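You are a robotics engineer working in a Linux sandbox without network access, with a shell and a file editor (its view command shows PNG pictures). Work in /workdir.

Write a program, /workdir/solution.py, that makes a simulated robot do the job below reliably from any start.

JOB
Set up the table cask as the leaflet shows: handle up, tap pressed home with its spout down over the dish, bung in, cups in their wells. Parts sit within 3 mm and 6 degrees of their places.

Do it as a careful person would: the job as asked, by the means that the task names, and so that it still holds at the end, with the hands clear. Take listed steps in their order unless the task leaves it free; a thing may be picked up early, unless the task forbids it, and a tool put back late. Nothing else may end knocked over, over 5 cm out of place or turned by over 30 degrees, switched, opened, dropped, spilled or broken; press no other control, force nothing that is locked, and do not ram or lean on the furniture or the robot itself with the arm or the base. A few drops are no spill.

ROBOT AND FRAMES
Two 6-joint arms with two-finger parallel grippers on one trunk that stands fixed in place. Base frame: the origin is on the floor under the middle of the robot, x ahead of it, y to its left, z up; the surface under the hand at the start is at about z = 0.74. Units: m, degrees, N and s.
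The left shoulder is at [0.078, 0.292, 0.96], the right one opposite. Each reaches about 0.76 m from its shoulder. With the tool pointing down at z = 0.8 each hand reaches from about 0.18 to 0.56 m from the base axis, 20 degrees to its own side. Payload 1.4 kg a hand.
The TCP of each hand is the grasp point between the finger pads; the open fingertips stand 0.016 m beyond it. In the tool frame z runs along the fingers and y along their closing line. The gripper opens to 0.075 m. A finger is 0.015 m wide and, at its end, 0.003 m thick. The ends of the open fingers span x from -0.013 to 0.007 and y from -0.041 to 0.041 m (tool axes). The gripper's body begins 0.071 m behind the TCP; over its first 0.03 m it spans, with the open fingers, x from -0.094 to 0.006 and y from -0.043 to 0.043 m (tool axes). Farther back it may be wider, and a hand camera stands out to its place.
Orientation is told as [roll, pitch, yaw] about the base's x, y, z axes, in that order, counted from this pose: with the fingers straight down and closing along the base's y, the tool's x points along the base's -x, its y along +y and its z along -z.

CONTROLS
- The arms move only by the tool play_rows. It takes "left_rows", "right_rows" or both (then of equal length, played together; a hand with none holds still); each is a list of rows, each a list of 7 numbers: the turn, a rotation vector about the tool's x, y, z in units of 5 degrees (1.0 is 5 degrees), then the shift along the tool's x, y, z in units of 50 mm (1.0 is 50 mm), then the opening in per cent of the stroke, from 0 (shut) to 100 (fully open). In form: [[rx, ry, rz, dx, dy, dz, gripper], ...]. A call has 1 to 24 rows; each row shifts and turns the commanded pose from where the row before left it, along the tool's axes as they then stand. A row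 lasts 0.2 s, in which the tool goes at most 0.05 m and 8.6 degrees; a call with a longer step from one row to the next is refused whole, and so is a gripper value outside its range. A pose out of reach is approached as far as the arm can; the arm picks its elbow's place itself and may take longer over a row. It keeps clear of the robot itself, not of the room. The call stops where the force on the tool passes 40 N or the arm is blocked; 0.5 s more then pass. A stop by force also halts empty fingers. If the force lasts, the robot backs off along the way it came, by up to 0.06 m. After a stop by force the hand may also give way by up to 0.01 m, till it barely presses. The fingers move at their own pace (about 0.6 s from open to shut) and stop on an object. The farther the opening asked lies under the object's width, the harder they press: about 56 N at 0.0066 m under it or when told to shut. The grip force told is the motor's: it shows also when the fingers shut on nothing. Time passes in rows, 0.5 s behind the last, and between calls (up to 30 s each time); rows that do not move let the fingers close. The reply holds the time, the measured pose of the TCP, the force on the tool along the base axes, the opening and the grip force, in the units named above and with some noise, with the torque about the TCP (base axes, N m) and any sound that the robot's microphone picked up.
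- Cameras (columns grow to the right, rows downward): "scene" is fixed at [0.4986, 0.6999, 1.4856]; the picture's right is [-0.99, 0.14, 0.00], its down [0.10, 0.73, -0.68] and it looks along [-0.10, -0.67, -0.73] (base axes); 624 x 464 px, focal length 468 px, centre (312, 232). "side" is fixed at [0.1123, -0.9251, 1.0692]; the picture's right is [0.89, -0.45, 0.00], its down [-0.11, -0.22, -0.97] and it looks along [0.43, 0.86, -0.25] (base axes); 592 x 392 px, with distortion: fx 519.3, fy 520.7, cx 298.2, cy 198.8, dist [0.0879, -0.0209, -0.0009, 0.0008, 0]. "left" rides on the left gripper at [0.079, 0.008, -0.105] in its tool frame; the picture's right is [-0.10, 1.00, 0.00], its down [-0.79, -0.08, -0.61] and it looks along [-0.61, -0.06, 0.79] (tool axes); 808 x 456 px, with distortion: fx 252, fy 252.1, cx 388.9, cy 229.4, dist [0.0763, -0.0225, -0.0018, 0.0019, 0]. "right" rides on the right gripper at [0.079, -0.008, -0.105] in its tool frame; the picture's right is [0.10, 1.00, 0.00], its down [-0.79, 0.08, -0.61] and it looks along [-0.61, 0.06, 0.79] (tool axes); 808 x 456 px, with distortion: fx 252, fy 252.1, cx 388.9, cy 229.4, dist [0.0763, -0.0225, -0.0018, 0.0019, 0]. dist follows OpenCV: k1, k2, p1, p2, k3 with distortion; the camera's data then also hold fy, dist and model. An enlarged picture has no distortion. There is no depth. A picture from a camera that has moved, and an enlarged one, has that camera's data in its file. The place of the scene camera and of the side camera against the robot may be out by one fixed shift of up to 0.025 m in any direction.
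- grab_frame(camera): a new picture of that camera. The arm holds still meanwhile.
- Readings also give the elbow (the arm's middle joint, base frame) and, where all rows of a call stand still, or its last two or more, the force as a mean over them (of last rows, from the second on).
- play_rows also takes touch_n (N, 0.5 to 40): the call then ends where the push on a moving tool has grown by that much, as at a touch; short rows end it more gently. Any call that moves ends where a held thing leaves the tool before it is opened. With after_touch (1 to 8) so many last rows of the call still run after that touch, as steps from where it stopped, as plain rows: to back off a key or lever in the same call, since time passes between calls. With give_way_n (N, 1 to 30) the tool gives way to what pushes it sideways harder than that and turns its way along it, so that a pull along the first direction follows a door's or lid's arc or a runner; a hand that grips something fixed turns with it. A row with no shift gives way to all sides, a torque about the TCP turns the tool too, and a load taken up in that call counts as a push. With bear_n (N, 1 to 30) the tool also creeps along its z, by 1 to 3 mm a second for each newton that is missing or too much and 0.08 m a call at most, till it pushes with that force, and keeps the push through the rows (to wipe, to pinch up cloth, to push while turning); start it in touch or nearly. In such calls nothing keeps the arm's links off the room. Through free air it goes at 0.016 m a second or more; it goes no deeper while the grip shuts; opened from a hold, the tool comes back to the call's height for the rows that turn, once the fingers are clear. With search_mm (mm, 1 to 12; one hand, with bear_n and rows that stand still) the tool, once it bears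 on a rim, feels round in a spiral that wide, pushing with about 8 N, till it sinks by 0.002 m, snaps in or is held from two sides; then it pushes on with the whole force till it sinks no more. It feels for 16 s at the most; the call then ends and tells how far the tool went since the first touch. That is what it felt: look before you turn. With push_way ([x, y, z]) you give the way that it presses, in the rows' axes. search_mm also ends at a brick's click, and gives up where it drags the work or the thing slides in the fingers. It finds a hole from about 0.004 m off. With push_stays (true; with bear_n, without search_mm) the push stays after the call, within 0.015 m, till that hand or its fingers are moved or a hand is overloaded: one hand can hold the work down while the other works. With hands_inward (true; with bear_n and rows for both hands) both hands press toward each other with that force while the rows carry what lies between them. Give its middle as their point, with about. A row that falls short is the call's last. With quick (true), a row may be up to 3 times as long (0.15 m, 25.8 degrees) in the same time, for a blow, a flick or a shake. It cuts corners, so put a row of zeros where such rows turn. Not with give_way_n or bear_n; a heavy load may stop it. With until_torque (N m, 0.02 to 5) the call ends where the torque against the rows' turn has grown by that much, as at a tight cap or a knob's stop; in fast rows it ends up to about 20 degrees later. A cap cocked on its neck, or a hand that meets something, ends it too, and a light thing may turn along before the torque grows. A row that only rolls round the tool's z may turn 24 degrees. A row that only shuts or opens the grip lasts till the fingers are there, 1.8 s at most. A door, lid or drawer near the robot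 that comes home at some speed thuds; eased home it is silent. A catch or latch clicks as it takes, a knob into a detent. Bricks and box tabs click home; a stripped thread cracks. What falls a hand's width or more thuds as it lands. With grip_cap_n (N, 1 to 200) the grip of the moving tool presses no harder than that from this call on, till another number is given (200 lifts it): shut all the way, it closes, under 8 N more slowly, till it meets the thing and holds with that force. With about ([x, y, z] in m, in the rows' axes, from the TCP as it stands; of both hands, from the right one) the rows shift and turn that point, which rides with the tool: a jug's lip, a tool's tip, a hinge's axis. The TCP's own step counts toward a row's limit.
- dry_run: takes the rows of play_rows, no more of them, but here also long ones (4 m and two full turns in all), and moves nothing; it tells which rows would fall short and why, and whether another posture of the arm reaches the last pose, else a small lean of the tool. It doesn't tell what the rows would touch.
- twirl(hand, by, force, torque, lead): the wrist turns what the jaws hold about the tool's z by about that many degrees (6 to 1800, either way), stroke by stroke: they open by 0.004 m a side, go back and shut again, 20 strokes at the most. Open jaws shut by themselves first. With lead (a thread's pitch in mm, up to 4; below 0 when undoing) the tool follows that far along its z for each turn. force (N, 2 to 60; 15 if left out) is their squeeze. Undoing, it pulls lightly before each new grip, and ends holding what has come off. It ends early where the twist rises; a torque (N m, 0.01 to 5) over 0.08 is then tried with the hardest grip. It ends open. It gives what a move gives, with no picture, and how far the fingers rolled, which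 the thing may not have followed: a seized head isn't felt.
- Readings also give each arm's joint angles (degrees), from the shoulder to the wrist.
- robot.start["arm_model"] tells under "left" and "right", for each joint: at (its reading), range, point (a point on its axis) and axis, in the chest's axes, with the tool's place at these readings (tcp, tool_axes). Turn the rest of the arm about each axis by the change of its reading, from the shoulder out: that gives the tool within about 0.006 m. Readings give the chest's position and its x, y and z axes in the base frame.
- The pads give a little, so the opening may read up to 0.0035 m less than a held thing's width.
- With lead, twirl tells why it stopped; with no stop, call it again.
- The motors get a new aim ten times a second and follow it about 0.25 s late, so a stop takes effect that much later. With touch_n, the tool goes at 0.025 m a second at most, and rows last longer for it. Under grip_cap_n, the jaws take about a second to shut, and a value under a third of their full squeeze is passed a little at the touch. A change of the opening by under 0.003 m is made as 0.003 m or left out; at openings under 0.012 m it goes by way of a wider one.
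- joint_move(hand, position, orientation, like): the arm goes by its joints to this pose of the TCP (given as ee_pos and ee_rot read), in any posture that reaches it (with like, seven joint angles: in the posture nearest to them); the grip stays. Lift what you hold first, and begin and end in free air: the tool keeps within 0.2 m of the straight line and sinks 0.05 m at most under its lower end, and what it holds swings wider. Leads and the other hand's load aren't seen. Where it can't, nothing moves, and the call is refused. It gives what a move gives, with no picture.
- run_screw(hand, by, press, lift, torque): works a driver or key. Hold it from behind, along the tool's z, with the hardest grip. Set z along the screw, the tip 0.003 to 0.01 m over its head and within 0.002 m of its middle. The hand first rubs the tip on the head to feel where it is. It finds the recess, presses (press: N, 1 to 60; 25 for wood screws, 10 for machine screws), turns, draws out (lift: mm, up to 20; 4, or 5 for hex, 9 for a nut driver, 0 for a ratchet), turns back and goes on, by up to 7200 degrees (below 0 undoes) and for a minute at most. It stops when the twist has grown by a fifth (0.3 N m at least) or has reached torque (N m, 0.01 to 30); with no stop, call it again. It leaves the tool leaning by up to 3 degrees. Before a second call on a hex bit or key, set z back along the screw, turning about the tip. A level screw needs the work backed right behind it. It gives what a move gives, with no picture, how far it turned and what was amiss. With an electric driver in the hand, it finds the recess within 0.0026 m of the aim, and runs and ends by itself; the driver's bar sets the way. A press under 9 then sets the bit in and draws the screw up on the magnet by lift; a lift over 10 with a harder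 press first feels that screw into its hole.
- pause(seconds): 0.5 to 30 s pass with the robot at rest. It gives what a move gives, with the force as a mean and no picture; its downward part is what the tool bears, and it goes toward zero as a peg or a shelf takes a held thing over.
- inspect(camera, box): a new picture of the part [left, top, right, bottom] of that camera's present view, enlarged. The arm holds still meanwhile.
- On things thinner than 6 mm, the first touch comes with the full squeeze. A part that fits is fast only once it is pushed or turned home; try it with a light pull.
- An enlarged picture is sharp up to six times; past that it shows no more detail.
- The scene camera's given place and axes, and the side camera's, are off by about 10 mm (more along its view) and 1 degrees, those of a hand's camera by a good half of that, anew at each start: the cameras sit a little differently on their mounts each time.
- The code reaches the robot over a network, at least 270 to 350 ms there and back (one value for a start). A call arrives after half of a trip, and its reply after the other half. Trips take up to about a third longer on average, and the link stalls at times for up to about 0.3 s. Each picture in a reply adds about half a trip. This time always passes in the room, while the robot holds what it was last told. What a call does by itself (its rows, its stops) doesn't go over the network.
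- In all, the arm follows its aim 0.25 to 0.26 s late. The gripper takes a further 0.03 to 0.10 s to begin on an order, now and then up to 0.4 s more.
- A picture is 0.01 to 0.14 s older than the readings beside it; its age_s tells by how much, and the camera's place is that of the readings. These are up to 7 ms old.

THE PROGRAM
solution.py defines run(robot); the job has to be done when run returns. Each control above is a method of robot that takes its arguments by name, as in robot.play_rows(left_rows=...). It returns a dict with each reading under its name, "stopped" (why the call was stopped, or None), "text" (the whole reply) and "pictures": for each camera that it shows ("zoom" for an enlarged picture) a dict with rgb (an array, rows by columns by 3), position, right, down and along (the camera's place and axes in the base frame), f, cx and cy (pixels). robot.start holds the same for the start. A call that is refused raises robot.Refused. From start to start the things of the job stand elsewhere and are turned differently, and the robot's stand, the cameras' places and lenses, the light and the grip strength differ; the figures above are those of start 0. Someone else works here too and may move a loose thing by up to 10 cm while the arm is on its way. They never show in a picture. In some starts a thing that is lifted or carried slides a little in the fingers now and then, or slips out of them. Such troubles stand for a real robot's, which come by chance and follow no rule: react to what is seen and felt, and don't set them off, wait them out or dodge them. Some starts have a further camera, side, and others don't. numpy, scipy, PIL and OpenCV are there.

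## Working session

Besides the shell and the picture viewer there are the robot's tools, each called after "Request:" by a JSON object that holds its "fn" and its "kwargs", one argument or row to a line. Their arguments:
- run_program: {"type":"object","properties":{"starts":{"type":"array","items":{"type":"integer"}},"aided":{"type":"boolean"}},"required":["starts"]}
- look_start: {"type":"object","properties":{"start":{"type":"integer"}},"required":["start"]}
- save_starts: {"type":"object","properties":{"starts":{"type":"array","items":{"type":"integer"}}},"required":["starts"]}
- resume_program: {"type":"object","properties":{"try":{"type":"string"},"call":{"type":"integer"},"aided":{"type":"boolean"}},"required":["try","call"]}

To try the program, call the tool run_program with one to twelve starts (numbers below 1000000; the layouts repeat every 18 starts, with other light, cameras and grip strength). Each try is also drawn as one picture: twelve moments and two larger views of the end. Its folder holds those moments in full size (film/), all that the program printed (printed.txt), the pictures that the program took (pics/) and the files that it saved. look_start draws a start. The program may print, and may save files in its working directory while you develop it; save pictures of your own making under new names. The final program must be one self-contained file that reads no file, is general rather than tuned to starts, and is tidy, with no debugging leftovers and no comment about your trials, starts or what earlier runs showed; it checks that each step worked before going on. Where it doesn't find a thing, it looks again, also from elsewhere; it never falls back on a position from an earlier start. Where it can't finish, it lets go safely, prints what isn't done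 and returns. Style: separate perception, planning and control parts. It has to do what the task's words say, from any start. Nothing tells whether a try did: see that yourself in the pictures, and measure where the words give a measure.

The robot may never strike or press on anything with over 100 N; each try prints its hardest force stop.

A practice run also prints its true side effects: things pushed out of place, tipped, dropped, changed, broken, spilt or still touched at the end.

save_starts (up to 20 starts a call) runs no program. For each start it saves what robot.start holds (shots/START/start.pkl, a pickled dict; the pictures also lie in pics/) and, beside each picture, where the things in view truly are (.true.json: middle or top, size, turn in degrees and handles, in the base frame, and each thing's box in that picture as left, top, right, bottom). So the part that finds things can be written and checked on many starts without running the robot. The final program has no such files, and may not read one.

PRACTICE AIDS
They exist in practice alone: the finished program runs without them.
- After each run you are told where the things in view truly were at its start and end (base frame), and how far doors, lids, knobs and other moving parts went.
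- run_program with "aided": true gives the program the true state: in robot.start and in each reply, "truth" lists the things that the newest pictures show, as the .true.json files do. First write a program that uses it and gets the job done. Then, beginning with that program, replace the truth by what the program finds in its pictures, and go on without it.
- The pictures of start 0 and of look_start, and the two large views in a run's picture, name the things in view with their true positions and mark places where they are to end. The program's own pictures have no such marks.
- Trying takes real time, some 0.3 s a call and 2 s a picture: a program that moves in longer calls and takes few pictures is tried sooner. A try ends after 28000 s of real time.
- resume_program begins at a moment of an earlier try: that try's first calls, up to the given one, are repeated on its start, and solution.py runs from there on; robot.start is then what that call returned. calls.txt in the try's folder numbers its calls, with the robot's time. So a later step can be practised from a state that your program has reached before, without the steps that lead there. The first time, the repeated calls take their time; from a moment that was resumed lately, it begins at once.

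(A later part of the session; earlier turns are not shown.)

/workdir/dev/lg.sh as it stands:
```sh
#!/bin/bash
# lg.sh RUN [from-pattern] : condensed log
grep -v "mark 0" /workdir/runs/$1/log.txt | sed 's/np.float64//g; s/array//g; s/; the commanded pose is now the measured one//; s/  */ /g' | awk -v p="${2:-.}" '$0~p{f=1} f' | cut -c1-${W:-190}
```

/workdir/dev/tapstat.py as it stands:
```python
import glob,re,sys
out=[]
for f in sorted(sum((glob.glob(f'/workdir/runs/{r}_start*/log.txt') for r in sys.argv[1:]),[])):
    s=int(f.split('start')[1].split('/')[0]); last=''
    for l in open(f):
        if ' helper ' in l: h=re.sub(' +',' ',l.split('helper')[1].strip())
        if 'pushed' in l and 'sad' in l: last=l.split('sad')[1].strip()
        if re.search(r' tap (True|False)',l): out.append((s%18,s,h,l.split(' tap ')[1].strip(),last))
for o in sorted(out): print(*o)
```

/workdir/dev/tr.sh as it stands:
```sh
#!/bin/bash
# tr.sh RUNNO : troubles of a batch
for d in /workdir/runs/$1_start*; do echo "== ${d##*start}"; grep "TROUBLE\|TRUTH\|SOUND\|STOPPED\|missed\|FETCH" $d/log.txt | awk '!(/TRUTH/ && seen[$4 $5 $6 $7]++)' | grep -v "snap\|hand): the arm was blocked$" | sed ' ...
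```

Request:
{"fn": "run_program", "kwargs": {
  "starts": [94,95,96,97,98,99,100,101,102,103,104,105],
  "aided": true
}}

```text
start 94: the program ran to its end; ended at 1570 s after 718 calls; force stops 0; side effects: none; picture: runs/042_start94/film.png
truly, at the start (base frame, m): cask plinth middle [0.475, 0.111, 0.752], turned -88.0 degrees; cask saddle middle [0.546, 0.322, 0.789], turned -88.0 degrees; cask saddle middle [0.606, 0.324, 0.789], turned -88.0 degrees; table cask middle [0.487, -0.355, 0.816], turned -170.0 degrees; wooden bung middle [0.662, 0.451, 0.754], turned 48.0 degrees; drip dish middle [0.371, 0.382, 0.751], turned -53.0 degrees; tasting cup middle [0.53, -0.2, 0.763], turned -94.0 degrees; tasting cup middle [0.276, -0.125, 0.763], turned -11.0 degrees; tasting cup middle [0.438, -0.175, 0.763], turned 110.0 degrees; tasting cup middle [0.623, -0.1, 0.763], turned 138.0 degrees; brass tap middle [0.653, 0.116, 0.749], turned -8.0 degrees; tap block middle [0.45, 0.33, 0.75], turned -90.0 degrees; saddle rack middle [0.576, 0.323, 0.748], turned -88.0 degrees
truly, at the end (base frame, m): cask plinth middle [0.475, 0.111, 0.752], turned -88.0 degrees; cask saddle middle [0.552, 0.113, 0.796], turned 92.0 degrees; cask saddle middle [0.467, 0.111, 0.796], turned 92.0 degrees; table cask middle [0.505, 0.112, 0.883], turned -88.0 degrees; wooden bung middle [0.548, 0.113, 0.93], turned 35.0 degrees; drip dish middle [0.401, 0.108, 0.764], turned -153.0 degrees; tasting cup middle [0.432, 0.209, 0.776], turned -104.0 degrees; tasting cup middle [0.437, 0.012, 0.776], turned 71.0 degrees; tasting cup middle [0.521, 0.211, 0.776], turned 113.0 degrees; tasting cup middle [0.527, 0.014, 0.776], turned 168.0 degrees; brass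 tap middle [0.414, 0.109, 0.842], turned -88.0 degrees
truly, parts that move: fourth red game bead slides from 0 (shut) to 228 (open) mm: 0 at the start, 0 to 0 on the way, 0 at the end
47 survey missing [] off:  cask saddle 8 cask saddle 8 table cask 10 wooden bung 10 tasting cup 9 tasting cup 10 brass tap 9 saddle rack 8
79 towed saddle rack [ 14.   13.1 -23. ] got [ 14.    9.8 -22.6]
445 tap True at 25 N drift 1
The cask is set up.
718 errors sad 0.9/0.2 sad 0.5/0.1 dis 0.5/0.2 cas 1.4/0.3 tap 0.3/1.1 bun 0.2/0.2 cup 0.4/1.3 cup 0.4/0.1 cup 0.4/0.2 cup 0.5/0.0 troubles 1 t 1570 real 3200

start 95: the program ran to its end; ended at 2169 s after 891 calls; force stops 0; side effects: none; picture: runs/042_start95/film.png
truly, at the start (base frame, m): cask plinth middle [0.524, -0.149, 0.752], turned -95.0 degrees; cask saddle middle [0.559, 0.093, 0.789], turned -79.0 degrees; cask saddle middle [0.618, 0.104, 0.789], turned -79.0 degrees; table cask middle [0.599, -0.372, 0.816], turned -79.0 degrees; wooden bung middle [0.546, 0.274, 0.754], turned -76.0 degrees; drip dish middle [0.414, 0.23, 0.751], turned -144.0 degrees; tasting cup middle [0.253, -0.24, 0.763], turned 108.0 degrees; tasting cup middle [0.723, -0.444, 0.763], turned 83.0 degrees; tasting cup middle [0.356, -0.174, 0.763], turned -158.0 degrees; tasting cup middle [0.366, -0.564, 0.763], turned -83.0 degrees; brass tap middle [0.33, 0.136, 0.749], turned 64.0 degrees; tap block middle [0.45, 0.08, 0.75], turned -90.0 degrees; saddle rack middle [0.588, 0.098, 0.748], turned -79.0 degrees
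truly, at the end (base frame, m): cask plinth middle [0.526, -0.14, 0.752], turned -104.0 degrees; cask saddle middle [0.601, -0.159, 0.796], turned -104.0 degrees; cask saddle middle [0.518, -0.139, 0.796], turned -104.0 degrees; table cask middle [0.555, -0.148, 0.883], turned -103.0 degrees; wooden bung middle [0.598, -0.158, 0.93], turned -140.0 degrees; drip dish middle [0.456, -0.122, 0.764], turned -157.0 degrees; tasting cup middle [0.51, -0.035, 0.776], turned 170.0 degrees; tasting cup middle [0.552, -0.247, 0.776], turned 116.0 degrees; tasting cup middle [0.597, -0.057, 0.776], turned -148.0 degrees; tasting cup middle [0.463, -0.226, 0.776], turned -8.0 degrees; brass tap middle [0.467, -0.127, 0.842], turned -103.0 degrees
truly, parts that move: first cream game bead slides from 0 (shut) to 228 (open) mm: 0 at the start, 0 to 0 on the way, 0 at the end
53 survey missing [] off: 
90 towed plinth [  0.7   0.4 -11.9] got [-8.3  1.  -8.8]
581 tap True at 22 N drift 2
The cask is set up.
891 errors sad 0.8/0.6 sad 0.4/0.1 dis 0.5/0.2 cas 1.7/0.6 tap 0.2/0.1 bun 0.1/0.2 cup 0.3/0.2 cup 0.5/0.1 cup 0.3/0.2 cup 0.3/0.0 troubles 1 t 2168 real 3938

start 96: the program ran to its end; ended at 1724 s after 753 calls; force stops 0; side effects: none; picture: runs/042_start96/film.png
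truly, at the start (base frame, m): cask plinth middle [0.57, 0.164, 0.752], turned -93.0 degrees; cask saddle middle [0.595, 0.38, 0.789], turned -90.0 degrees; cask saddle middle [0.655, 0.38, 0.789], turned -90.0 degrees; table cask middle [0.635, -0.127, 0.816], turned 85.0 degrees; wooden bung middle [0.39, 0.339, 0.754], turned -132.0 degrees; drip dish middle [0.478, 0.545, 0.751], turned -121.0 degrees; tasting cup middle [0.355, 0.169, 0.763], turned -112.0 degrees; tasting cup middle [0.558, -0.278, 0.763], turned -3.0 degrees; tasting cup middle [0.477, -0.135, 0.763], turned -16.0 degrees; tasting cup middle [0.298, -0.14, 0.763], turned -113.0 degrees; brass tap middle [0.417, 0.438, 0.749], turned 170.0 degrees; tap block middle [0.5, 0.38, 0.75], turned -90.0 degrees; saddle rack middle [0.625, 0.38, 0.748], turned -90.0 degrees
truly, at the end (base frame, m): cask plinth middle [0.548, 0.139, 0.752], turned -75.0 degrees; cask saddle middle [0.623, 0.158, 0.796], turned 105.0 degrees; cask saddle middle [0.541, 0.136, 0.796], turned 105.0 degrees; table cask middle [0.575, 0.145, 0.883], turned -75.0 degrees; wooden bung middle [0.618, 0.157, 0.93], turned 172.0 degrees; drip dish middle [0.477, 0.121, 0.764], turned -174.0 degrees; tasting cup middle [0.572, 0.246, 0.776], turned 176.0 degrees; tasting cup middle [0.533, 0.034, 0.776], turned 28.0 degrees; tasting cup middle [0.621, 0.056, 0.776], turned -14.0 degrees; tasting cup middle [0.485, 0.223, 0.776], turned -67.0 degrees; brass tap middle [0.487, 0.122, 0.844], turned -75.0 degrees
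truly, parts that move: sixth red game bead slides from 0 (shut) to 228 (open) mm: 0 at the start, 0 to 0 on the way, 0 at the end; sixth cream game bead slides from 0 (shut) to 228 (open) mm: 0 at the start, 0 to 0 on the way, 0 at the end; fifth red game bead slides from 0 (shut) to 228 (open) mm: 0 at the start, 0 to 0 on the way, 0 at the end; fifth cream game bead slides from 0 (shut) to 228 (open) mm: 0 at the start, 0 to 0 on the way, 0 at the end
57 survey missing [] off:  table cask 8 tasting cup 9 tasting cup 9
94 towed plinth [ 29.7 -25.4  18.1] got [ 26.2 -20.7  17.8]
128 towed saddle rack [ -1.7   0.2 -22.9] got [ -2.3  -4.8 -23.3]
478 tap True at 22 N drift 2
The cask is set up.
753 errors sad 0.4/0.1 sad 0.5/0.1 dis 0.5/0.2 cas 1.2/0.5 tap 0.1/0.5 bun 0.1/0.2 cup 0.4/0.1 cup 0.2/0.0 cup 0.3/0.1 cup 0.6/0.7 troubles 1 t 1724 real 3658

start 97: the program ran to its end; ended at 1626 s after 724 calls; force stops 0; side effects: none; picture: runs/042_start97/film.png
truly, at the start (base frame, m): cask plinth middle [0.477, 0.088, 0.752], turned -177.0 degrees; cask saddle middle [0.578, 0.303, 0.789], turned -92.0 degrees; cask saddle middle [0.638, 0.301, 0.789], turned -92.0 degrees; table cask middle [0.624, -0.105, 0.816], turned -90.0 degrees; wooden bung middle [0.488, 0.452, 0.754], turned 164.0 degrees; drip dish middle [0.384, 0.403, 0.751], turned -9.0 degrees; tasting cup middle [0.507, -0.195, 0.763], turned -7.0 degrees; tasting cup middle [0.419, -0.106, 0.763], turned 161.0 degrees; tasting cup middle [0.658, -0.218, 0.763], turned -63.0 degrees; tasting cup middle [0.688, 0.006, 0.763], turned 33.0 degrees; brass tap middle [0.329, 0.277, 0.749], turned 167.0 degrees; tap block middle [0.5, 0.33, 0.75], turned -90.0 degrees; saddle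 rack middle [0.608, 0.302, 0.748], turned -92.0 degrees
truly, at the end (base frame, m): cask plinth middle [0.467, 0.09, 0.752], turned 171.0 degrees; cask saddle middle [0.454, 0.013, 0.796], turned 171.0 degrees; cask saddle middle [0.468, 0.097, 0.796], turned 171.0 degrees; table cask middle [0.462, 0.06, 0.883], turned 170.0 degrees; wooden bung middle [0.454, 0.017, 0.93], turned 88.0 degrees; drip dish middle [0.477, 0.163, 0.764], turned 46.0 degrees; tasting cup middle [0.362, 0.055, 0.776], turned 21.0 degrees; tasting cup middle [0.57, 0.115, 0.776], turned 102.0 degrees; tasting cup middle [0.375, 0.144, 0.776], turned -21.0 degrees; tasting cup middle [0.555, 0.024, 0.776], turned 97.0 degrees; brass tap middle [0.477, 0.149, 0.842], turned 170.0 degrees
84 survey missing [] off: 
120 towed plinth [ 19.   -0.8 -12. ] got [ 11.4  -0.3 -11.4]
149 towed saddle rack [ 16.7   1.2 -23. ] got [ 15.3   5.9 -22.9]
468 tap True at 22 N drift 1
The cask is set up.
724 errors sad 0.9/0.5 sad 0.5/0.5 dis 0.6/0.2 cas 1.5/0.9 tap 0.1/0.6 bun 0.1/0.4 cup 0.4/0.1 cup 0.4/0.2 cup 0.4/0.1 cup 0.6/0.3 troubles 1 t 1626 real 3533

start 98: the program ran to its end; ended at 2093 s after 955 calls; force stops 0; side effects: none; picture: runs/042_start98/film.png
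truly, at the start (base frame, m): cask plinth middle [0.479, -0.049, 0.752], turned -88.0 degrees; cask saddle middle [0.532, 0.185, 0.789], turned -89.0 degrees; cask saddle middle [0.592, 0.186, 0.789], turned -89.0 degrees; table cask middle [0.596, -0.266, 0.816], turned -100.0 degrees; wooden bung middle [0.385, 0.118, 0.754], turned -160.0 degrees; drip dish middle [0.376, 0.321, 0.751], turned -23.0 degrees; tasting cup middle [0.398, -0.375, 0.763], turned 139.0 degrees; tasting cup middle [0.658, -0.394, 0.763], turned 53.0 degrees; tasting cup middle [0.483, -0.379, 0.763], turned -13.0 degrees; tasting cup middle [0.478, -0.229, 0.763], turned 176.0 degrees; brass tap middle [0.662, 0.023, 0.749], turned -90.0 degrees; tap block middle [0.45, 0.18, 0.75], turned -90.0 degrees; saddle rack middle [0.562, 0.186, 0.748], turned -89.0 degrees
truly, at the end (base frame, m): cask plinth middle [0.48, -0.048, 0.752], turned -88.0 degrees; cask saddle middle [0.557, -0.047, 0.796], turned -88.0 degrees; cask saddle middle [0.472, -0.048, 0.796], turned -88.0 degrees; table cask middle [0.51, -0.048, 0.883], turned -89.0 degrees; wooden bung middle [0.553, -0.047, 0.93], turned 152.0 degrees; drip dish middle [0.405, -0.051, 0.764], turned -71.0 degrees; tasting cup middle [0.442, -0.148, 0.776], turned -151.0 degrees; tasting cup middle [0.436, 0.048, 0.776], turned 58.0 degrees; tasting cup middle [0.526, 0.051, 0.776], turned -19.0 degrees; tasting cup middle [0.531, -0.145, 0.776], turned -131.0 degrees; brass tap middle [0.42, -0.049, 0.842], turned -89.0 degrees
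truly, parts that move: fifth cream game bead slides from 0 (shut) to 228 (open) mm: 0 at the start, 0 to 0 on the way, 0 at the end; fourth cream game bead slides from 0 (shut) to 228 (open) mm: 0 at the start, 0 to 0 on the way, 0 at the end; third cream game bead slides from 0 (shut) to 228 (open) mm: 0 at the start, 0 to 0 on the way, 0 at the end; second red game bead slides from 0 (shut) to 228 (open) mm: 0 at the start, 0 to 0 on the way, 0 at the end
93 survey missing [] off:  table cask 8 tasting cup 8 tasting cup 8
128 towed saddle rack [-0.  0. 18.] got [ 0.9  5.  17.5]
682 tap True at 31 N drift 2
The cask is set up.
955 errors sad 0.9/0.3 sad 0.5/0.1 dis 0.5/0.1 cas 1.5/0.9 tap 0.3/0.4 bun 0.1/0.3 cup 0.5/0.2 cup 0.3/0.1 cup 0.7/0.2 cup 0.4/0.0 troubles 3 t 2093 real 3889

start 99: the program ran to its end; ended at 1618 s after 699 calls; force stops 0; side effects: none; picture: runs/042_start99/film.png
truly, at the start (base frame, m): cask plinth middle [0.5, 0.06, 0.752], turned -90.0 degrees; cask saddle middle [0.547, 0.296, 0.789], turned -91.0 degrees; cask saddle middle [0.607, 0.296, 0.789], turned -91.0 degrees; table cask middle [0.599, -0.197, 0.816], turned -107.0 degrees; wooden bung middle [0.307, 0.221, 0.754], turned -87.0 degrees; drip dish middle [0.517, 0.45, 0.751], turned 42.0 degrees; tasting cup middle [0.576, -0.32, 0.763], turned -95.0 degrees; tasting cup middle [0.363, -0.176, 0.763], turned 69.0 degrees; tasting cup middle [0.47, -0.232, 0.763], turned -17.0 degrees; tasting cup middle [0.652, -0.046, 0.763], turned 74.0 degrees; brass tap middle [0.315, 0.094, 0.749], turned -45.0 degrees; tap block middle [0.45, 0.28, 0.75], turned -90.0 degrees; saddle rack middle [0.577, 0.296, 0.748], turned -91.0 degrees
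truly, at the end (base frame, m): cask plinth middle [0.5, 0.06, 0.752], turned -90.0 degrees; cask saddle middle [0.578, 0.06, 0.796], turned 90.0 degrees; cask saddle middle [0.493, 0.06, 0.796], turned 90.0 degrees; table cask middle [0.531, 0.06, 0.883], turned -90.0 degrees; wooden bung middle [0.574, 0.06, 0.93], turned -145.0 degrees; drip dish middle [0.426, 0.06, 0.764], turned -21.0 degrees; tasting cup middle [0.46, -0.038, 0.776], turned -59.0 degrees; tasting cup middle [0.46, 0.158, 0.776], turned 101.0 degrees; tasting cup middle [0.549, -0.038, 0.776], turned 41.0 degrees; tasting cup middle [0.55, 0.158, 0.776], turned 43.0 degrees; brass tap middle [0.44, 0.06, 0.842], turned -90.0 degrees
truly, parts that move: sixth red game bead slides from 0 (shut) to 228 (open) mm: 0 at the start, 0 to 0 on the way, 0 at the end; fifth cream game bead slides from 0 (shut) to 228 (open) mm: 0 at the start, 0 to 0 on the way, 0 at the end
55 survey missing [] off: 
92 towed saddle rack [ 13.4  13.4 -23. ] got [ 11.1   9.4 -23.7]
411 tap True at 19 N drift 6
The cask is set up.
699 errors sad 0.8/0.3 sad 0.5/0.2 dis 0.6/0.1 cas 1.8/0.4 tap 0.1/1.2 bun 0.2/0.3 cup 0.3/0.1 cup 0.2/0.1 cup 0.5/0.2 cup 0.3/0.2 troubles 0 t 1618 real 3177

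start 100: the program ran to its end; ended at 2065 s after 948 calls; force stops 0; side effects: none; picture: runs/042_start100/film.png
truly, at the start (base frame, m): cask plinth middle [0.528, 0.112, 0.752], turned -175.0 degrees; cask saddle middle [0.535, 0.316, 0.789], turned -83.0 degrees; cask saddle middle [0.594, 0.323, 0.789], turned -83.0 degrees; table cask middle [0.535, -0.13, 0.816], turned -83.0 degrees; wooden bung middle [0.656, 0.334, 0.754], turned -107.0 degrees; drip dish middle [0.338, 0.429, 0.751], turned -129.0 degrees; tasting cup middle [0.366, -0.213, 0.763], turned -81.0 degrees; tasting cup middle [0.331, -0.112, 0.763], turned 93.0 degrees; tasting cup middle [0.327, 0.158, 0.763], turned 165.0 degrees; tasting cup middle [0.513, -0.297, 0.763], turned 107.0 degrees; brass tap middle [0.497, 0.472, 0.749], turned -124.0 degrees; tap block middle [0.45, 0.33, 0.75], turned -90.0 degrees; saddle rack middle [0.564, 0.319, 0.748], turned -83.0 degrees
truly, at the end (base frame, m): cask plinth middle [0.494, 0.107, 0.752], turned 165.0 degrees; cask saddle middle [0.474, 0.032, 0.796], turned -15.0 degrees; cask saddle middle [0.495, 0.114, 0.796], turned -15.0 degrees; table cask middle [0.486, 0.079, 0.883], turned 165.0 degrees; wooden bung middle [0.474, 0.037, 0.93], turned 177.0 degrees; drip dish middle [0.512, 0.178, 0.764], turned -66.0 degrees; tasting cup middle [0.386, 0.085, 0.776], turned -143.0 degrees; tasting cup middle [0.599, 0.12, 0.776], turned 93.0 degrees; tasting cup middle [0.574, 0.032, 0.776], turned -165.0 degrees; tasting cup middle [0.409, 0.171, 0.776], turned 158.0 degrees; brass tap middle [0.509, 0.166, 0.843], turned 165.0 degrees
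52 survey missing [] off: 
91 towed plinth [ 38.6  -2.9 -18.1] got [ 34.4   3.7 -20. ]
117 towed saddle rack [ 0.5  0.3 17.8] got [ 1.2 -1.  17.4]
594 tap True at 22 N drift 5
The cask is set up.
948 errors sad 0.5/0.3 sad 0.7/0.3 dis 0.5/0.2 cas 0.4/0.3 tap 0.1/0.3 bun 0.2/0.4 cup 0.9/0.2 cup 0.3/0.0 cup 0.4/0.1 cup 0.3/0.1 troubles 10 t 2065 real 4417

start 101: the program ran to its end; ended at 2106 s after 951 calls; force stops 0; side effects: none; picture: runs/042_start101/film.png
truly, at the start (base frame, m): cask plinth middle [0.451, 0.183, 0.752], turned -180.0 degrees; cask saddle middle [0.534, 0.401, 0.789], turned -85.0 degrees; cask saddle middle [0.593, 0.406, 0.789], turned -85.0 degrees; table cask middle [0.577, -0.051, 0.816], turned -94.0 degrees; wooden bung middle [0.354, 0.506, 0.754], turned -81.0 degrees; drip dish middle [0.571, 0.549, 0.751], turned -71.0 degrees; tasting cup middle [0.54, -0.195, 0.763], turned 50.0 degrees; tasting cup middle [0.437, -0.083, 0.763], turned 89.0 degrees; tasting cup middle [0.42, -0.182, 0.763], turned 22.0 degrees; tasting cup middle [0.318, -0.098, 0.763], turned 92.0 degrees; brass tap middle [0.313, 0.437, 0.749], turned 139.0 degrees; tap block middle [0.45, 0.38, 0.75], turned -90.0 degrees; saddle rack middle [0.564, 0.404, 0.748], turned -85.0 degrees
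truly, at the end (base frame, m): cask plinth middle [0.453, 0.183, 0.752], turned 170.0 degrees; cask saddle middle [0.441, 0.107, 0.796], turned 170.0 degrees; cask saddle middle [0.455, 0.19, 0.796], turned 171.0 degrees; table cask middle [0.449, 0.154, 0.883], turned 170.0 degrees; wooden bung middle [0.442, 0.111, 0.93], turned -174.0 degrees; drip dish middle [0.465, 0.256, 0.764], turned -108.0 degrees; tasting cup middle [0.363, 0.239, 0.776], turned 84.0 degrees; tasting cup middle [0.541, 0.117, 0.776], turned 166.0 degrees; tasting cup middle [0.348, 0.15, 0.776], turned 69.0 degrees; tasting cup middle [0.556, 0.207, 0.776], turned 141.0 degrees; brass tap middle [0.464, 0.244, 0.843], turned 170.0 degrees
52 survey missing [] off: 
83 towed plinth [ -0.4  -0.5 -12.1] got [-1.9  0.2 -9.9]
111 towed saddle rack [ -0.7   1.2 -23.1] got [ -0.4   4.9 -22.9]
488 tap True at 25 N drift 5
The cask is set up.
951 errors sad 0.5/0.2 sad 0.5/0.1 dis 0.3/0.3 cas 0.5/0.1 tap 0.2/0.7 bun 0.1/0.3 cup 0.4/0.2 cup 0.4/0.0 cup 0.4/0.1 cup 0.4/0.1 troubles 2 t 2106 real 4147

start 102: the program ran to its end; ended at 1678 s after 688 calls; force stops 0; side effects: none; picture: runs/042_start102/film.png
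truly, at the start (base frame, m): cask plinth middle [0.517, 0.091, 0.752], turned -97.0 degrees; cask saddle middle [0.551, 0.355, 0.789], turned -112.0 degrees; cask saddle middle [0.607, 0.333, 0.789], turned -112.0 degrees; table cask middle [0.459, -0.173, 0.816], turned 6.0 degrees; wooden bung middle [0.284, 0.245, 0.754], turned 22.0 degrees; drip dish middle [0.615, 0.504, 0.751], turned -64.0 degrees; tasting cup middle [0.345, -0.115, 0.763], turned -47.0 degrees; tasting cup middle [0.357, -0.241, 0.763], turned -95.0 degrees; tasting cup middle [0.628, -0.283, 0.763], turned 40.0 degrees; tasting cup middle [0.508, -0.32, 0.763], turned -77.0 degrees; brass tap middle [0.452, 0.467, 0.749], turned -112.0 degrees; tap block middle [0.45, 0.33, 0.75], turned -90.0 degrees
truly, at the end (base frame, m): cask plinth middle [0.503, 0.086, 0.752], turned -86.0 degrees; cask saddle middle [0.58, 0.091, 0.796], turned 94.0 degrees; cask saddle middle [0.495, 0.085, 0.796], turned 94.0 degrees; table cask middle [0.533, 0.087, 0.883], turned -86.0 degrees; wooden bung middle [0.576, 0.09, 0.93], turned 88.0 degrees; drip dish middle [0.431, 0.079, 0.764], turned -122.0 degrees; tasting cup middle [0.545, 0.187, 0.776], turned -24.0 degrees; tasting cup middle [0.455, 0.18, 0.776], turned -35.0 degrees; tasting cup middle [0.559, -0.008, 0.776], turned 85.0 degrees; tasting cup middle [0.47, -0.016, 0.776], turned -30.0 degrees; brass tap middle [0.442, 0.081, 0.843], turned -86.0 degrees
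truly, parts that move: fifth red game bead slides from 0 (shut) to 228 (open) mm: 0 at the start, 0 to 0 on the way, 0 at the end; fifth cream game bead slides from 0 (shut) to 228 (open) mm: 0 at the start, 0 to 0 on the way, 0 at the end; fourth red game bead slides from 0 (shut) to 228 (open) mm: 0 at the start, 0 to 0 on the way, 0 at the end
54 survey missing [] off: 
91 towed plinth [  1.7 -18.6  12. ] got [  6.3 -13.9  11.1]
415 tap True at 25 N drift 2
The cask is set up.
688 errors sad 1.0/0.6 sad 0.5/0.2 dis 0.6/0.2 cas 1.3/0.4 tap 0.2/0.8 bun 0.1/0.1 cup 0.3/0.1 cup 0.2/0.1 cup 0.3/0.1 cup 0.5/0.2 troubles 0 t 1678 real 3571

start 103: the program ran to its end; ended at 2863 s after 1213 calls; force stops 0; side effects: none; picture: runs/042_start103/film.png
truly, at the start (base frame, m): cask plinth middle [0.503, 0.014, 0.752], turned -94.0 degrees; cask saddle middle [0.545, 0.23, 0.789], turned -90.0 degrees; cask saddle middle [0.605, 0.23, 0.789], turned -90.0 degrees; table cask middle [0.486, -0.217, 0.816], turned 95.0 degrees; wooden bung middle [0.301, 0.183, 0.754], turned -6.0 degrees; drip dish middle [0.532, 0.389, 0.751], turned -158.0 degrees; tasting cup middle [0.358, -0.349, 0.763], turned -92.0 degrees; tasting cup middle [0.452, -0.359, 0.763], turned 91.0 degrees; tasting cup middle [0.517, -0.383, 0.763], turned 2.0 degrees; tasting cup middle [0.312, -0.133, 0.763], turned -166.0 degrees; brass tap middle [0.302, -0.005, 0.749], turned -85.0 degrees; tap block middle [0.45, 0.23, 0.75], turned -90.0 degrees; saddle rack middle [0.575, 0.23, 0.748], turned -90.0 degrees
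truly, at the end (base frame, m): cask plinth middle [0.493, 0.009, 0.752], turned -103.0 degrees; cask saddle middle [0.568, -0.009, 0.796], turned 76.0 degrees; cask saddle middle [0.485, 0.011, 0.796], turned -103.0 degrees; table cask middle [0.52, 0.003, 0.883], turned -104.0 degrees; wooden bung middle [0.563, -0.008, 0.93], turned -83.0 degrees; drip dish middle [0.421, 0.027, 0.764], turned 160.0 degrees; tasting cup middle [0.475, 0.114, 0.776], turned -37.0 degrees; tasting cup middle [0.519, -0.098, 0.776], turned 98.0 degrees; tasting cup middle [0.431, -0.077, 0.776], turned 24.0 degrees; tasting cup middle [0.563, 0.093, 0.776], turned -163.0 degrees; brass tap middle [0.174, 0.404, 0.749], turned -121.0 degrees
truly, parts that move: sixth red game bead slides from 0 (shut) to 228 (open) mm: 0 at the start, 0 to 0 on the way, 0 at the end
53 survey missing [] off: 
89 towed plinth [ 14.3 -13.1 -12.1] got [  5.9 -10.4  -9.6]
116 towed saddle rack [ 0.4  0.4 17.9] got [ 0.5 -2.5 17.4]
Not in place: tap
1213 errors sad 0.3/0.5 sad 0.6/0.1 dis 0.5/0.1 cas 0.7/0.5 tap 313.2/74.6 bun 0.1/0.2 cup 0.2/0.2 cup 0.4/0.2 cup 0.4/0.1 cup 0.3/0.1 troubles 4 t 2863 real 4857

start 104: the program ran to its end; ended at 2070 s after 878 calls; force stops 0; side effects: none; picture: runs/042_start104/film.png
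truly, at the start (base frame, m): cask plinth middle [0.541, 0.08, 0.752], turned -1.0 degrees; cask saddle middle [0.529, 0.318, 0.789], turned -96.0 degrees; cask saddle middle [0.589, 0.312, 0.789], turned -96.0 degrees; table cask middle [0.598, -0.143, 0.816], turned 92.0 degrees; wooden bung middle [0.341, -0.05, 0.754], turned -31.0 degrees; drip dish middle [0.327, 0.216, 0.751], turned -77.0 degrees; tasting cup middle [0.511, -0.274, 0.763], turned -146.0 degrees; tasting cup middle [0.605, -0.376, 0.763], turned 151.0 degrees; tasting cup middle [0.287, -0.251, 0.763], turned 136.0 degrees; tasting cup middle [0.354, -0.109, 0.763], turned 88.0 degrees; brass tap middle [0.288, 0.1, 0.749], turned 176.0 degrees; tap block middle [0.45, 0.28, 0.75], turned -90.0 degrees; saddle rack middle [0.559, 0.315, 0.748], turned -96.0 degrees
truly, at the end (base frame, m): cask plinth middle [0.507, 0.074, 0.752], turned 12.0 degrees; cask saddle middle [0.49, 0.15, 0.796], turned 12.0 degrees; cask saddle middle [0.509, 0.066, 0.796], turned 12.0 degrees; table cask middle [0.501, 0.102, 0.883], turned 13.0 degrees; wooden bung middle [0.491, 0.144, 0.93], turned -17.0 degrees; drip dish middle [0.523, 0.003, 0.764], turned 56.0 degrees; tasting cup middle [0.611, 0.055, 0.776], turned 19.0 degrees; tasting cup middle [0.42, 0.013, 0.776], turned -154.0 degrees; tasting cup middle [0.4, 0.101, 0.776], turned -178.0 degrees; tasting cup middle [0.592, 0.144, 0.776], turned 53.0 degrees; brass tap middle [0.522, 0.014, 0.843], turned 13.0 degrees
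truly, parts that move: fifth cream game bead slides from 0 (shut) to 228 (open) mm: 0 at the start, 0 to 0 on the way, 0 at the end; fourth cream game bead slides from 0 (shut) to 228 (open) mm: 0 at the start, 0 to 0 on the way, 0 at the end; fifth red game bead slides from 0 (shut) to 228 (open) mm: 0 at the start, 0 to 0 on the way, 0 at the end; fourth red game bead slides from 0 (shut) to 228 (open) mm: 0 at the start, 0 to 0 on the way, 0 at the end
56 survey missing [] off: 
92 towed plinth [-37.8  -0.9  12.3] got [-33.4  -5.5  13. ]
118 towed saddle rack [ 1.8 -2.  23.4] got [ 0.1 -1.3 23.1]
463 tap True at 25 N drift 1
The cask is set up.
878 errors sad 1.5/1.3 sad 0.5/0.1 dis 0.5/0.3 cas 0.7/0.8 tap 0.5/0.6 bun 0.2/0.4 cup 0.4/0.2 cup 0.2/0.4 cup 0.4/0.1 cup 0.4/0.2 troubles 2 t 2070 real 4137

start 105: the program ran to its end; ended at 1746 s after 792 calls; force stops 0; side effects: none; picture: runs/042_start105/film.png
truly, at the start (base frame, m): cask plinth middle [0.424, -0.024, 0.752], turned 179.0 degrees; cask saddle middle [0.527, 0.167, 0.789], turned -88.0 degrees; cask saddle middle [0.587, 0.169, 0.789], turned -88.0 degrees; table cask middle [0.594, -0.286, 0.816], turned -137.0 degrees; wooden bung middle [0.523, 0.392, 0.754], turned 88.0 degrees; drip dish middle [0.496, 0.325, 0.751], turned 76.0 degrees; tasting cup middle [0.439, -0.217, 0.763], turned -120.0 degrees; tasting cup middle [0.622, 0.01, 0.763], turned -162.0 degrees; tasting cup middle [0.439, -0.411, 0.763], turned 11.0 degrees; tasting cup middle [0.579, -0.428, 0.763], turned 151.0 degrees; brass tap middle [0.368, 0.19, 0.749], turned 44.0 degrees; tap block middle [0.45, 0.18, 0.75], turned -90.0 degrees
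truly, at the end (base frame, m): cask plinth middle [0.424, -0.024, 0.752], turned 179.0 degrees; cask saddle middle [0.424, -0.017, 0.796], turned -1.0 degrees; cask saddle middle [0.423, -0.101, 0.796], turned -1.0 degrees; table cask middle [0.424, -0.053, 0.883], turned 179.0 degrees; wooden bung middle [0.424, -0.098, 0.93], turned 7.0 degrees; drip dish middle [0.424, 0.05, 0.764], turned 40.0 degrees; tasting cup middle [0.522, -0.076, 0.776], turned -102.0 degrees; tasting cup middle [0.522, 0.016, 0.776], turned 157.0 degrees; tasting cup middle [0.327, 0.016, 0.776], turned 75.0 degrees; tasting cup middle [0.325, -0.073, 0.776], turned -159.0 degrees; brass tap middle [0.425, 0.037, 0.843], turned 179.0 degrees
47 survey missing [] off: 
81 towed saddle rack [-0.5  0.8 12. ] got [ 0.8  3.7 11.6]
414 tap True at 25 N drift 7
The cask is set up.
792 errors sad 0.3/0.1 sad 0.7/0.2 dis 0.4/0.2 cas 1.0/0.2 tap 0.1/1.1 bun 0.2/0.5 cup 0.3/0.1 cup 0.6/0.7 cup 0.4/0.3 cup 0.5/0.2 troubles 1 t 1746 real 3227
```

```bash
cd /workdir; W=200 dev/lg.sh 042_start103 "FILL tap" | grep -v settle | head -120
```

```text
 372 793 FILL tap [0.447 0.015 0.844]
 372 793 plan ('right', 'A', (24.0), 18, ([ 9., 2., 11.]), ([-1. , -0.2, -0. ])) 9s
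 390 851 picked 17.3 16.7 [-2.7 -0. -0.5 -1.1 -0.6 0.1]
 390 851 plan ('right', 'A', (19.0), 19, ([10., 2., 8.]), ([-1. , -0.2, -0. ])) 1s
 395 860 put down tap air [ 0.7 1.7 -1.3 0. 0.2 -0.6]
 395 860 plan ('left', '', (11.0), 18, ([ 0., -2., 42.]), ([-0. , -0.3, -1. ])) 1s
 419 924 picked 17.3 16.7 [-0.9 0.1 -0.3 -0.1 0.1 0.3]
 419 924 plan ('left', '', (8.9), 19, ([-0., -1., 42.]), ([-0. , -0.3, -1. ])) 1s
 438 971 STOPPED play_rows row 14 (left hand): the held thing left the tool
 438 971 SOUND heard: thud
 439 972 TROUBLE stopped in row 14 (left hand): the held thing left the tool @ ['go', 'follow', 'play']
 448 979 identify scene tap [0.174 0.405] -> None
 449 979 identify side tap [0.502 0.162] -> None
 450 979 identify side tap [0.482 0.1 ] -> None
 451 979 identify side tap [0.524 0.228] -> None
 452 979 identify side tap [0.477 0.114] -> None
 453 979 identify left tap [0.351 0.62 ] -> None
 454 979 identify left tap [0.402 0.619] -> None
 455 979 identify left tap [0.367 0.62 ] -> None
 456 979 identify left tap [0.361 0.617] -> None
 457 979 identify right tap [0.547 0.159] -> None
 458 979 identify right tap [ 0.549 -0.175] -> None
 459 979 identify right tap [0.539 0.187] -> None
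 460 979 identify right tap [ 0.549 -0.149] -> None
 461 979 identify right tap [0.532 0.255] -> None
 465 1021 identify left tap [0.534 0.21 ] -> None
 466 1021 identify left tap [0.527 0.232] -> None
 467 1021 identify left tap [0.606 0.282] -> None
 468 1021 identify left tap [0.522 0.249] -> None
 472 1036 identify scene tap [0.181 0.402] -> None
 473 1036 identify side tap [0.474 0.114] -> None
 474 1036 identify side tap [0.254 0.575] -> None
 475 1036 identify side tap [0.232 0.576] -> None
 476 1036 identify side tap [0.508 0.175] -> None
 477 1036 identify side tap [ 0.519 -0.101] -> None
 482 1060 identify left tap [0.609 0.271] -> None
 483 1060 identify left tap [0.54 0.287] -> None
 484 1060 identify left tap [0.538 0.268] -> None
 485 1060 identify left tap [ 0.435 -0.118] -> None
 486 1060 identify left tap [0.44 0.158] -> None
 493 1088 identify right tap [0.761 0.608] -> None
 494 1088 identify right tap [0.648 0.585] -> None
 495 1088 identify right tap [ 0.766 -0.248] -> None
 496 1088 identify right tap [0.742 0.605] -> None
 497 1088 identify right tap [0.512 0.252] -> None
 504 1118 identify left tap [0.525 0.252] -> None
 505 1118 identify left tap [0.554 0.277] -> None
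 506 1118 identify left tap [0.528 0.285] -> None
 507 1118 identify left tap [0.611 0.276] -> None
 514 1145 identify right tap [ 0.725 -0.245] -> None
 515 1145 identify right tap [ 0.543 -0.14 ] -> None
 516 1145 identify right tap [ 0.485 -0.606] -> None
 523 1170 identify left tap [0.532 0.288] -> None
 524 1170 identify left tap [0.6 0.286] -> None
 525 1170 identify left tap [0.513 0.287] -> None
 526 1170 identify left tap [0.618 0.287] -> None
 527 1170 identify left tap [0.555 0.272] -> None
 534 1196 identify right tap [0.674 0.58 ] -> None
 535 1196 identify right tap [0.749 0.608] -> None
 536 1196 identify right tap [0.728 0.629] -> None
 537 1196 identify right tap [0.639 0.583] -> None
 538 1196 identify right tap [0.534 0.203] -> None
 545 1226 identify left tap [ 0.75 -0.589] -> None
 546 1226 identify left tap [0.622 0.272] -> None
 547 1226 identify left tap [ 0.456 -0.546] -> None
 548 1226 identify left tap [ 0.529 -0.586] -> None
 549 1226 identify left tap [0.63 0.221] -> None
 556 1257 identify right tap [0.532 0.248] -> None
 557 1257 identify right tap [0.751 0.612] -> None
 558 1257 identify right tap [0.538 0.59 ] -> None
 559 1257 identify right tap [0.641 0.59 ] -> None
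 560 1257 identify right tap [0.421 0.594] -> None
 562 1277 FILL tap [0.447 0.017 0.844]
 567 1277 identify scene tap [0.172 0.405] -> None
 568 1277 identify scene tap [0.179 0.418] -> None
 569 1277 identify scene tap [ 0.448 -0.072] -> None
 570 1277 identify side tap [0.503 0.434] -> None
 571 1277 identify side tap [ 0.555 -0.138] -> None
 572 1277 identify side tap [0.464 0.59 ] -> None
 573 1277 identify side tap [0.498 0.594] -> None
 574 1277 identify left tap [0.759 0.399] -> None
 575 1277 identify left tap [0.182 0.623] -> None
 576 1277 identify left tap [0.705 0.618] -> None
 577 1277 identify left tap [0.665 0.601] -> None
 578 1277 identify right tap [ 0.166 -0.607] -> None
 579 1277 identify right tap [ 0.177 -0.438] -> None
 580 1277 identify right tap [ 0.603 -0.613] -> None
 581 1277 identify right tap [ 0.434 -0.611] -> None
 586 1321 identify left tap [0.538 0.27 ] -> None
 587 1321 identify left tap [0.56 0.272] -> None
 588 1321 identify left tap [ 0.615 -0.63 ] -> None
 589 1321 identify left tap [0.539 0.286] -> None
 590 1321 identify left tap [0.523 0.259] -> None
 595 1342 identify scene tap [0.174 0.405] -> None
 596 1342 identify scene tap [0.183 0.388] -> None
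 597 1342 identify scene tap [ 0.446 -0.071] -> None
 598 1342 identify scene tap [0.189 0.401] -> None
 599 1342 identify side tap [0.477 0.563] -> None
 600 1342 identify side tap [0.478 0.421] -> None
 601 1342 identify side tap [ 0.545 -0.135] -> None
 602 1342 identify side tap [0.307 0.609] -> None
 603 1342 identify side tap [0.562 0.571] -> None
 608 1373 identify right tap [0.757 0.604] -> None
 609 1373 identify right tap [0.66 0.579] -> None
 610 1373 identify right tap [0.639 0.583] -> None
 617 1398 identify left tap [0.533 0.122] -> None
 618 1398 identify left tap [0.551 0.096] -> None
 619 1398 identify left tap [0.622 0.273] -> None
 620 1398 identify left tap [0.524 0.254] -> None
 621 1398 identify left tap [0.559 0.277] -> None
 628 1428 identify right tap [ 0.726 -0.246] -> None
 629 1428 identify right tap [ 0.754 -0.24 ] -> None
 630 1428 identify right tap [ 0.744 -0.237] -> None
 637 1452 identify left tap [ 0.756 -0.624] -> None
 644 1472 identify right tap [0.727 0.602] -> None
 645 1472 identify right tap [0.538 0.186] -> None
 646 1472 identify right tap [0.718 0.632] -> None
 647 1472 identify right tap [0.622 0.272] -> None
 654 1502 identify left tap [ 0.732 -0.263] -> None
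 655 1502 identify left tap [0.612 0.26 ] -> None
```

```bash
cd /workdir; dev/tr.sh 042; python dev/tapstat.py 042
```

```text
== 100
 178 357 TROUBLE the saddle has slid in the fingers @ ['run', 'approach', 'check_grip']
 269 554 TROUBLE stopped in row 12 (left hand): the arm was blocked @ ['glide', 'follow', 'play']
 289 596 TROUBLE stopped in row 9 (left hand): the arm was blocked @ ['put_down', 'follow', 'play']
 305 638 TROUBLE stopped in row 16 (left hand): the arm was blocked @ ['go', 'follow', 'play']
 322 677 TROUBLE stopped in row 9 (left hand): the arm was blocked @ ['put_down', 'follow', 'play']
 340 724 TROUBLE the cask has slid in the fingers @ ['bring', 'put_down', 'check_grip']
 345 758 STOPPED play_rows row 11 (left hand): the held thing left the tool
 346 760 TROUBLE stopped in row 11 (left hand): the held thing left the tool @ ['go', 'follow', 'play']
 403 870 TROUBLE the cask has slid in the fingers @ ['run', 'approach', 'check_grip']
 649 1434 TROUBLE the cask has slid in the fingers @ ['run', 'enter', 'check_grip']
 851 1878 TROUBLE the cup has slid in the fingers @ ['run', 'approach', 'check_grip']
== 101
 334 724 missed? soft 0.0 want 4.3 opening 0.0 [-12. 15.1 -4.5 -2.9 -2.5 1.2]
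 334 724 TROUBLE the tap is not where it was @ ['bring', 'pick', 'grasp']
 511 1126 FETCH cask [0.446 0.152 0.883]
 657 1463 TRUTH tasting cup [ 0.489 -0.003 0.763] off [55. 77. 0.]
 662 1463 missed? soft None want 43.0 opening 59.7 [ -5.2 -5. -52.1 1.2 -0.6 -0.9]
 662 1463 TROUBLE the cup is not where it was @ ['pick', 'grasp', 'see']
 683 1463 TRUTH tasting cup [ 0.42 -0.182 0.763] off [ 3. -2. 0.]
== 102
== 103
 207 435 TRUTH cask saddle [0.608 0.242 0.797] off [ -2. 9. -25.]
 211 442 TRUTH cask saddle [0.486 0.014 0.831] off [-0. 6. 1.]
 438 971 STOPPED play_rows row 14 (left hand): the held thing left the tool
 438 971 SOUND heard: thud
 439 972 TROUBLE stopped in row 14 (left hand): the held thing left the tool @ ['go', 'follow', 'play']
 677 1577 TROUBLE no tap in sight @ ['attempt', 'fill']
 801 1890 TROUBLE no tap in sight @ ['attempt', 'fill']
 920 2201 missed? soft 7.5 want 43.0 opening 7.5 [-4.4 0.4 -0.5 0.2 -0.8 -0.5]
 920 2201 TROUBLE the cup is not where it was @ ['bring', 'pick', 'grasp']
== 104
 597 1411 STOPPED play_rows row 12 (right hand): the held thing left the tool
 598 1412 TROUBLE stopped in row 12 (right hand): the held thing left the tool @ ['glide', 'follow', 'play']
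 746 1767 TROUBLE the cup has slid in the fingers @ ['run', 'enter', 'check_grip']
== 105
 600 1316 TRUTH tasting cup [ 0.445 -0.288 0.763] off [ 4. -72. -0.]
 605 1316 missed? soft None want 44.0 opening 59.9 [ 16.2 -0.5 -47.4 0.4 -0.5 0. ]
 605 1316 TROUBLE the cup is not where it was @ ['pick', 'grasp', 'see']
== 94
 79 142 FETCH tap [0.653 0.107 0.749]
 206 452 TRUTH drip dish [0.349 0.312 0.751] off [-26. -66. 0.]
 211 452 missed? soft None want 48.0 opening 64.2 [ 0.3 2.5 -50.2 -0. 0.3 -0.3]
 211 452 TROUBLE the dish is not where it was @ ['pick', 'grasp', 'see']
 247 525 TRUTH drip dish [0.404 0.108 0.782] off [ 0. 6. -0.]
== 95
 390 1029 TRUTH table cask [ 0.442 -0.356 0.816] off [84. 20. -0.]
 395 1029 missed? soft None want 15.6 opening 31.8 [ 33.5 4. -88.6 3.9 -5.4 9.9]
 395 1029 TROUBLE the cask is not where it was @ ['grasp', 'draw_near', 'see']
== 96
 145 309 TROUBLE the saddle has slid in the fingers @ ['run', 'approach', 'check_grip']
== 97
 266 582 TRUTH table cask [ 0.683 -0.131 0.816] off [ 61. -19. 0.]
 272 587 TROUBLE the cask has moved @ ['bring', 'pick', 'grasp']
== 98
 128 249 FETCH tap [0.66 0.017 0.748]
 144 322 STOPPED play_rows row 2 (left hand): the held thing left the tool
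 145 323 TROUBLE stopped in row 2 (left hand): the held thing left the tool @ ['grasp', 'jaws', 'play']
 304 665 TRUTH table cask [ 0.409 -0.264 0.816] off [72. 32. -0.]
 309 665 missed? soft None want 15.6 opening 31.8 [ 26. 2.6 -84.2 -3.2 -5.1 -12.1]
 309 665 TROUBLE the cask is not where it was @ ['grasp', 'draw_near', 'see']
 441 995 TRUTH brass tap [0.664 0.02 0.795] off [10. 10. 5.]
 449 1020 TRUTH brass tap [ 0.283 -0.081 0.783] off [ 3. 1. -1.]
 478 1094 missed? soft 0.0 want 18.0 opening 0.0 [ 3.1 7.6 -15.4 -2. 0.9 -1.4]
 478 1094 TROUBLE the tap is not where it was @ ['bring', 'pick', 'grasp']
== 99
4 94 left most 25 [ 0. -0.8 -0.6] pusher 60 True at 25 N drift 1 [0.1, 0.0]
5 95 right most 24 [ 0.2 0.8 -0.6] pusher 66 True at 22 N drift 2 [0.3, 0.1]
6 96 left most 24 [ 0.2 -0.8 -0.6] pusher 64 True at 22 N drift 2 [0.3, 0.5]
7 97 right most 57 [ 0.4 0.5 -0.7] pusher 56 True at 22 N drift 1 [0.2, 1.4]
8 98 right most 25 [-0. 0.8 -0.6] pusher 57 True at 31 N drift 2 [-0.2, -0.2]
9 99 left most 25 [-0. -0.8 -0.6] pusher 79 True at 19 N drift 6 [0.2, 4.2]
10 100 right most 60 [ 0.5 0.5 -0.7] pusher 71 True at 22 N drift 5 [-0.2, -6.2]
11 101 right most 49 [ 0.3 0.7 -0.6] pusher 59 True at 25 N drift 5 [4.6, 0.0]
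12 102 left most 25 [ 0.1 -0.8 -0.6] pusher 74 True at 25 N drift 2 [2.6, 0.6]
14 104 left most 43 [ 0.5 -0.5 -0.7] pusher 74 True at 25 N drift 1 [0.5, 0.1]
15 105 right most 35 [ 0.3 0.3 -0.9] pusher 94 True at 25 N drift 7 [6.5, 5.3]
```

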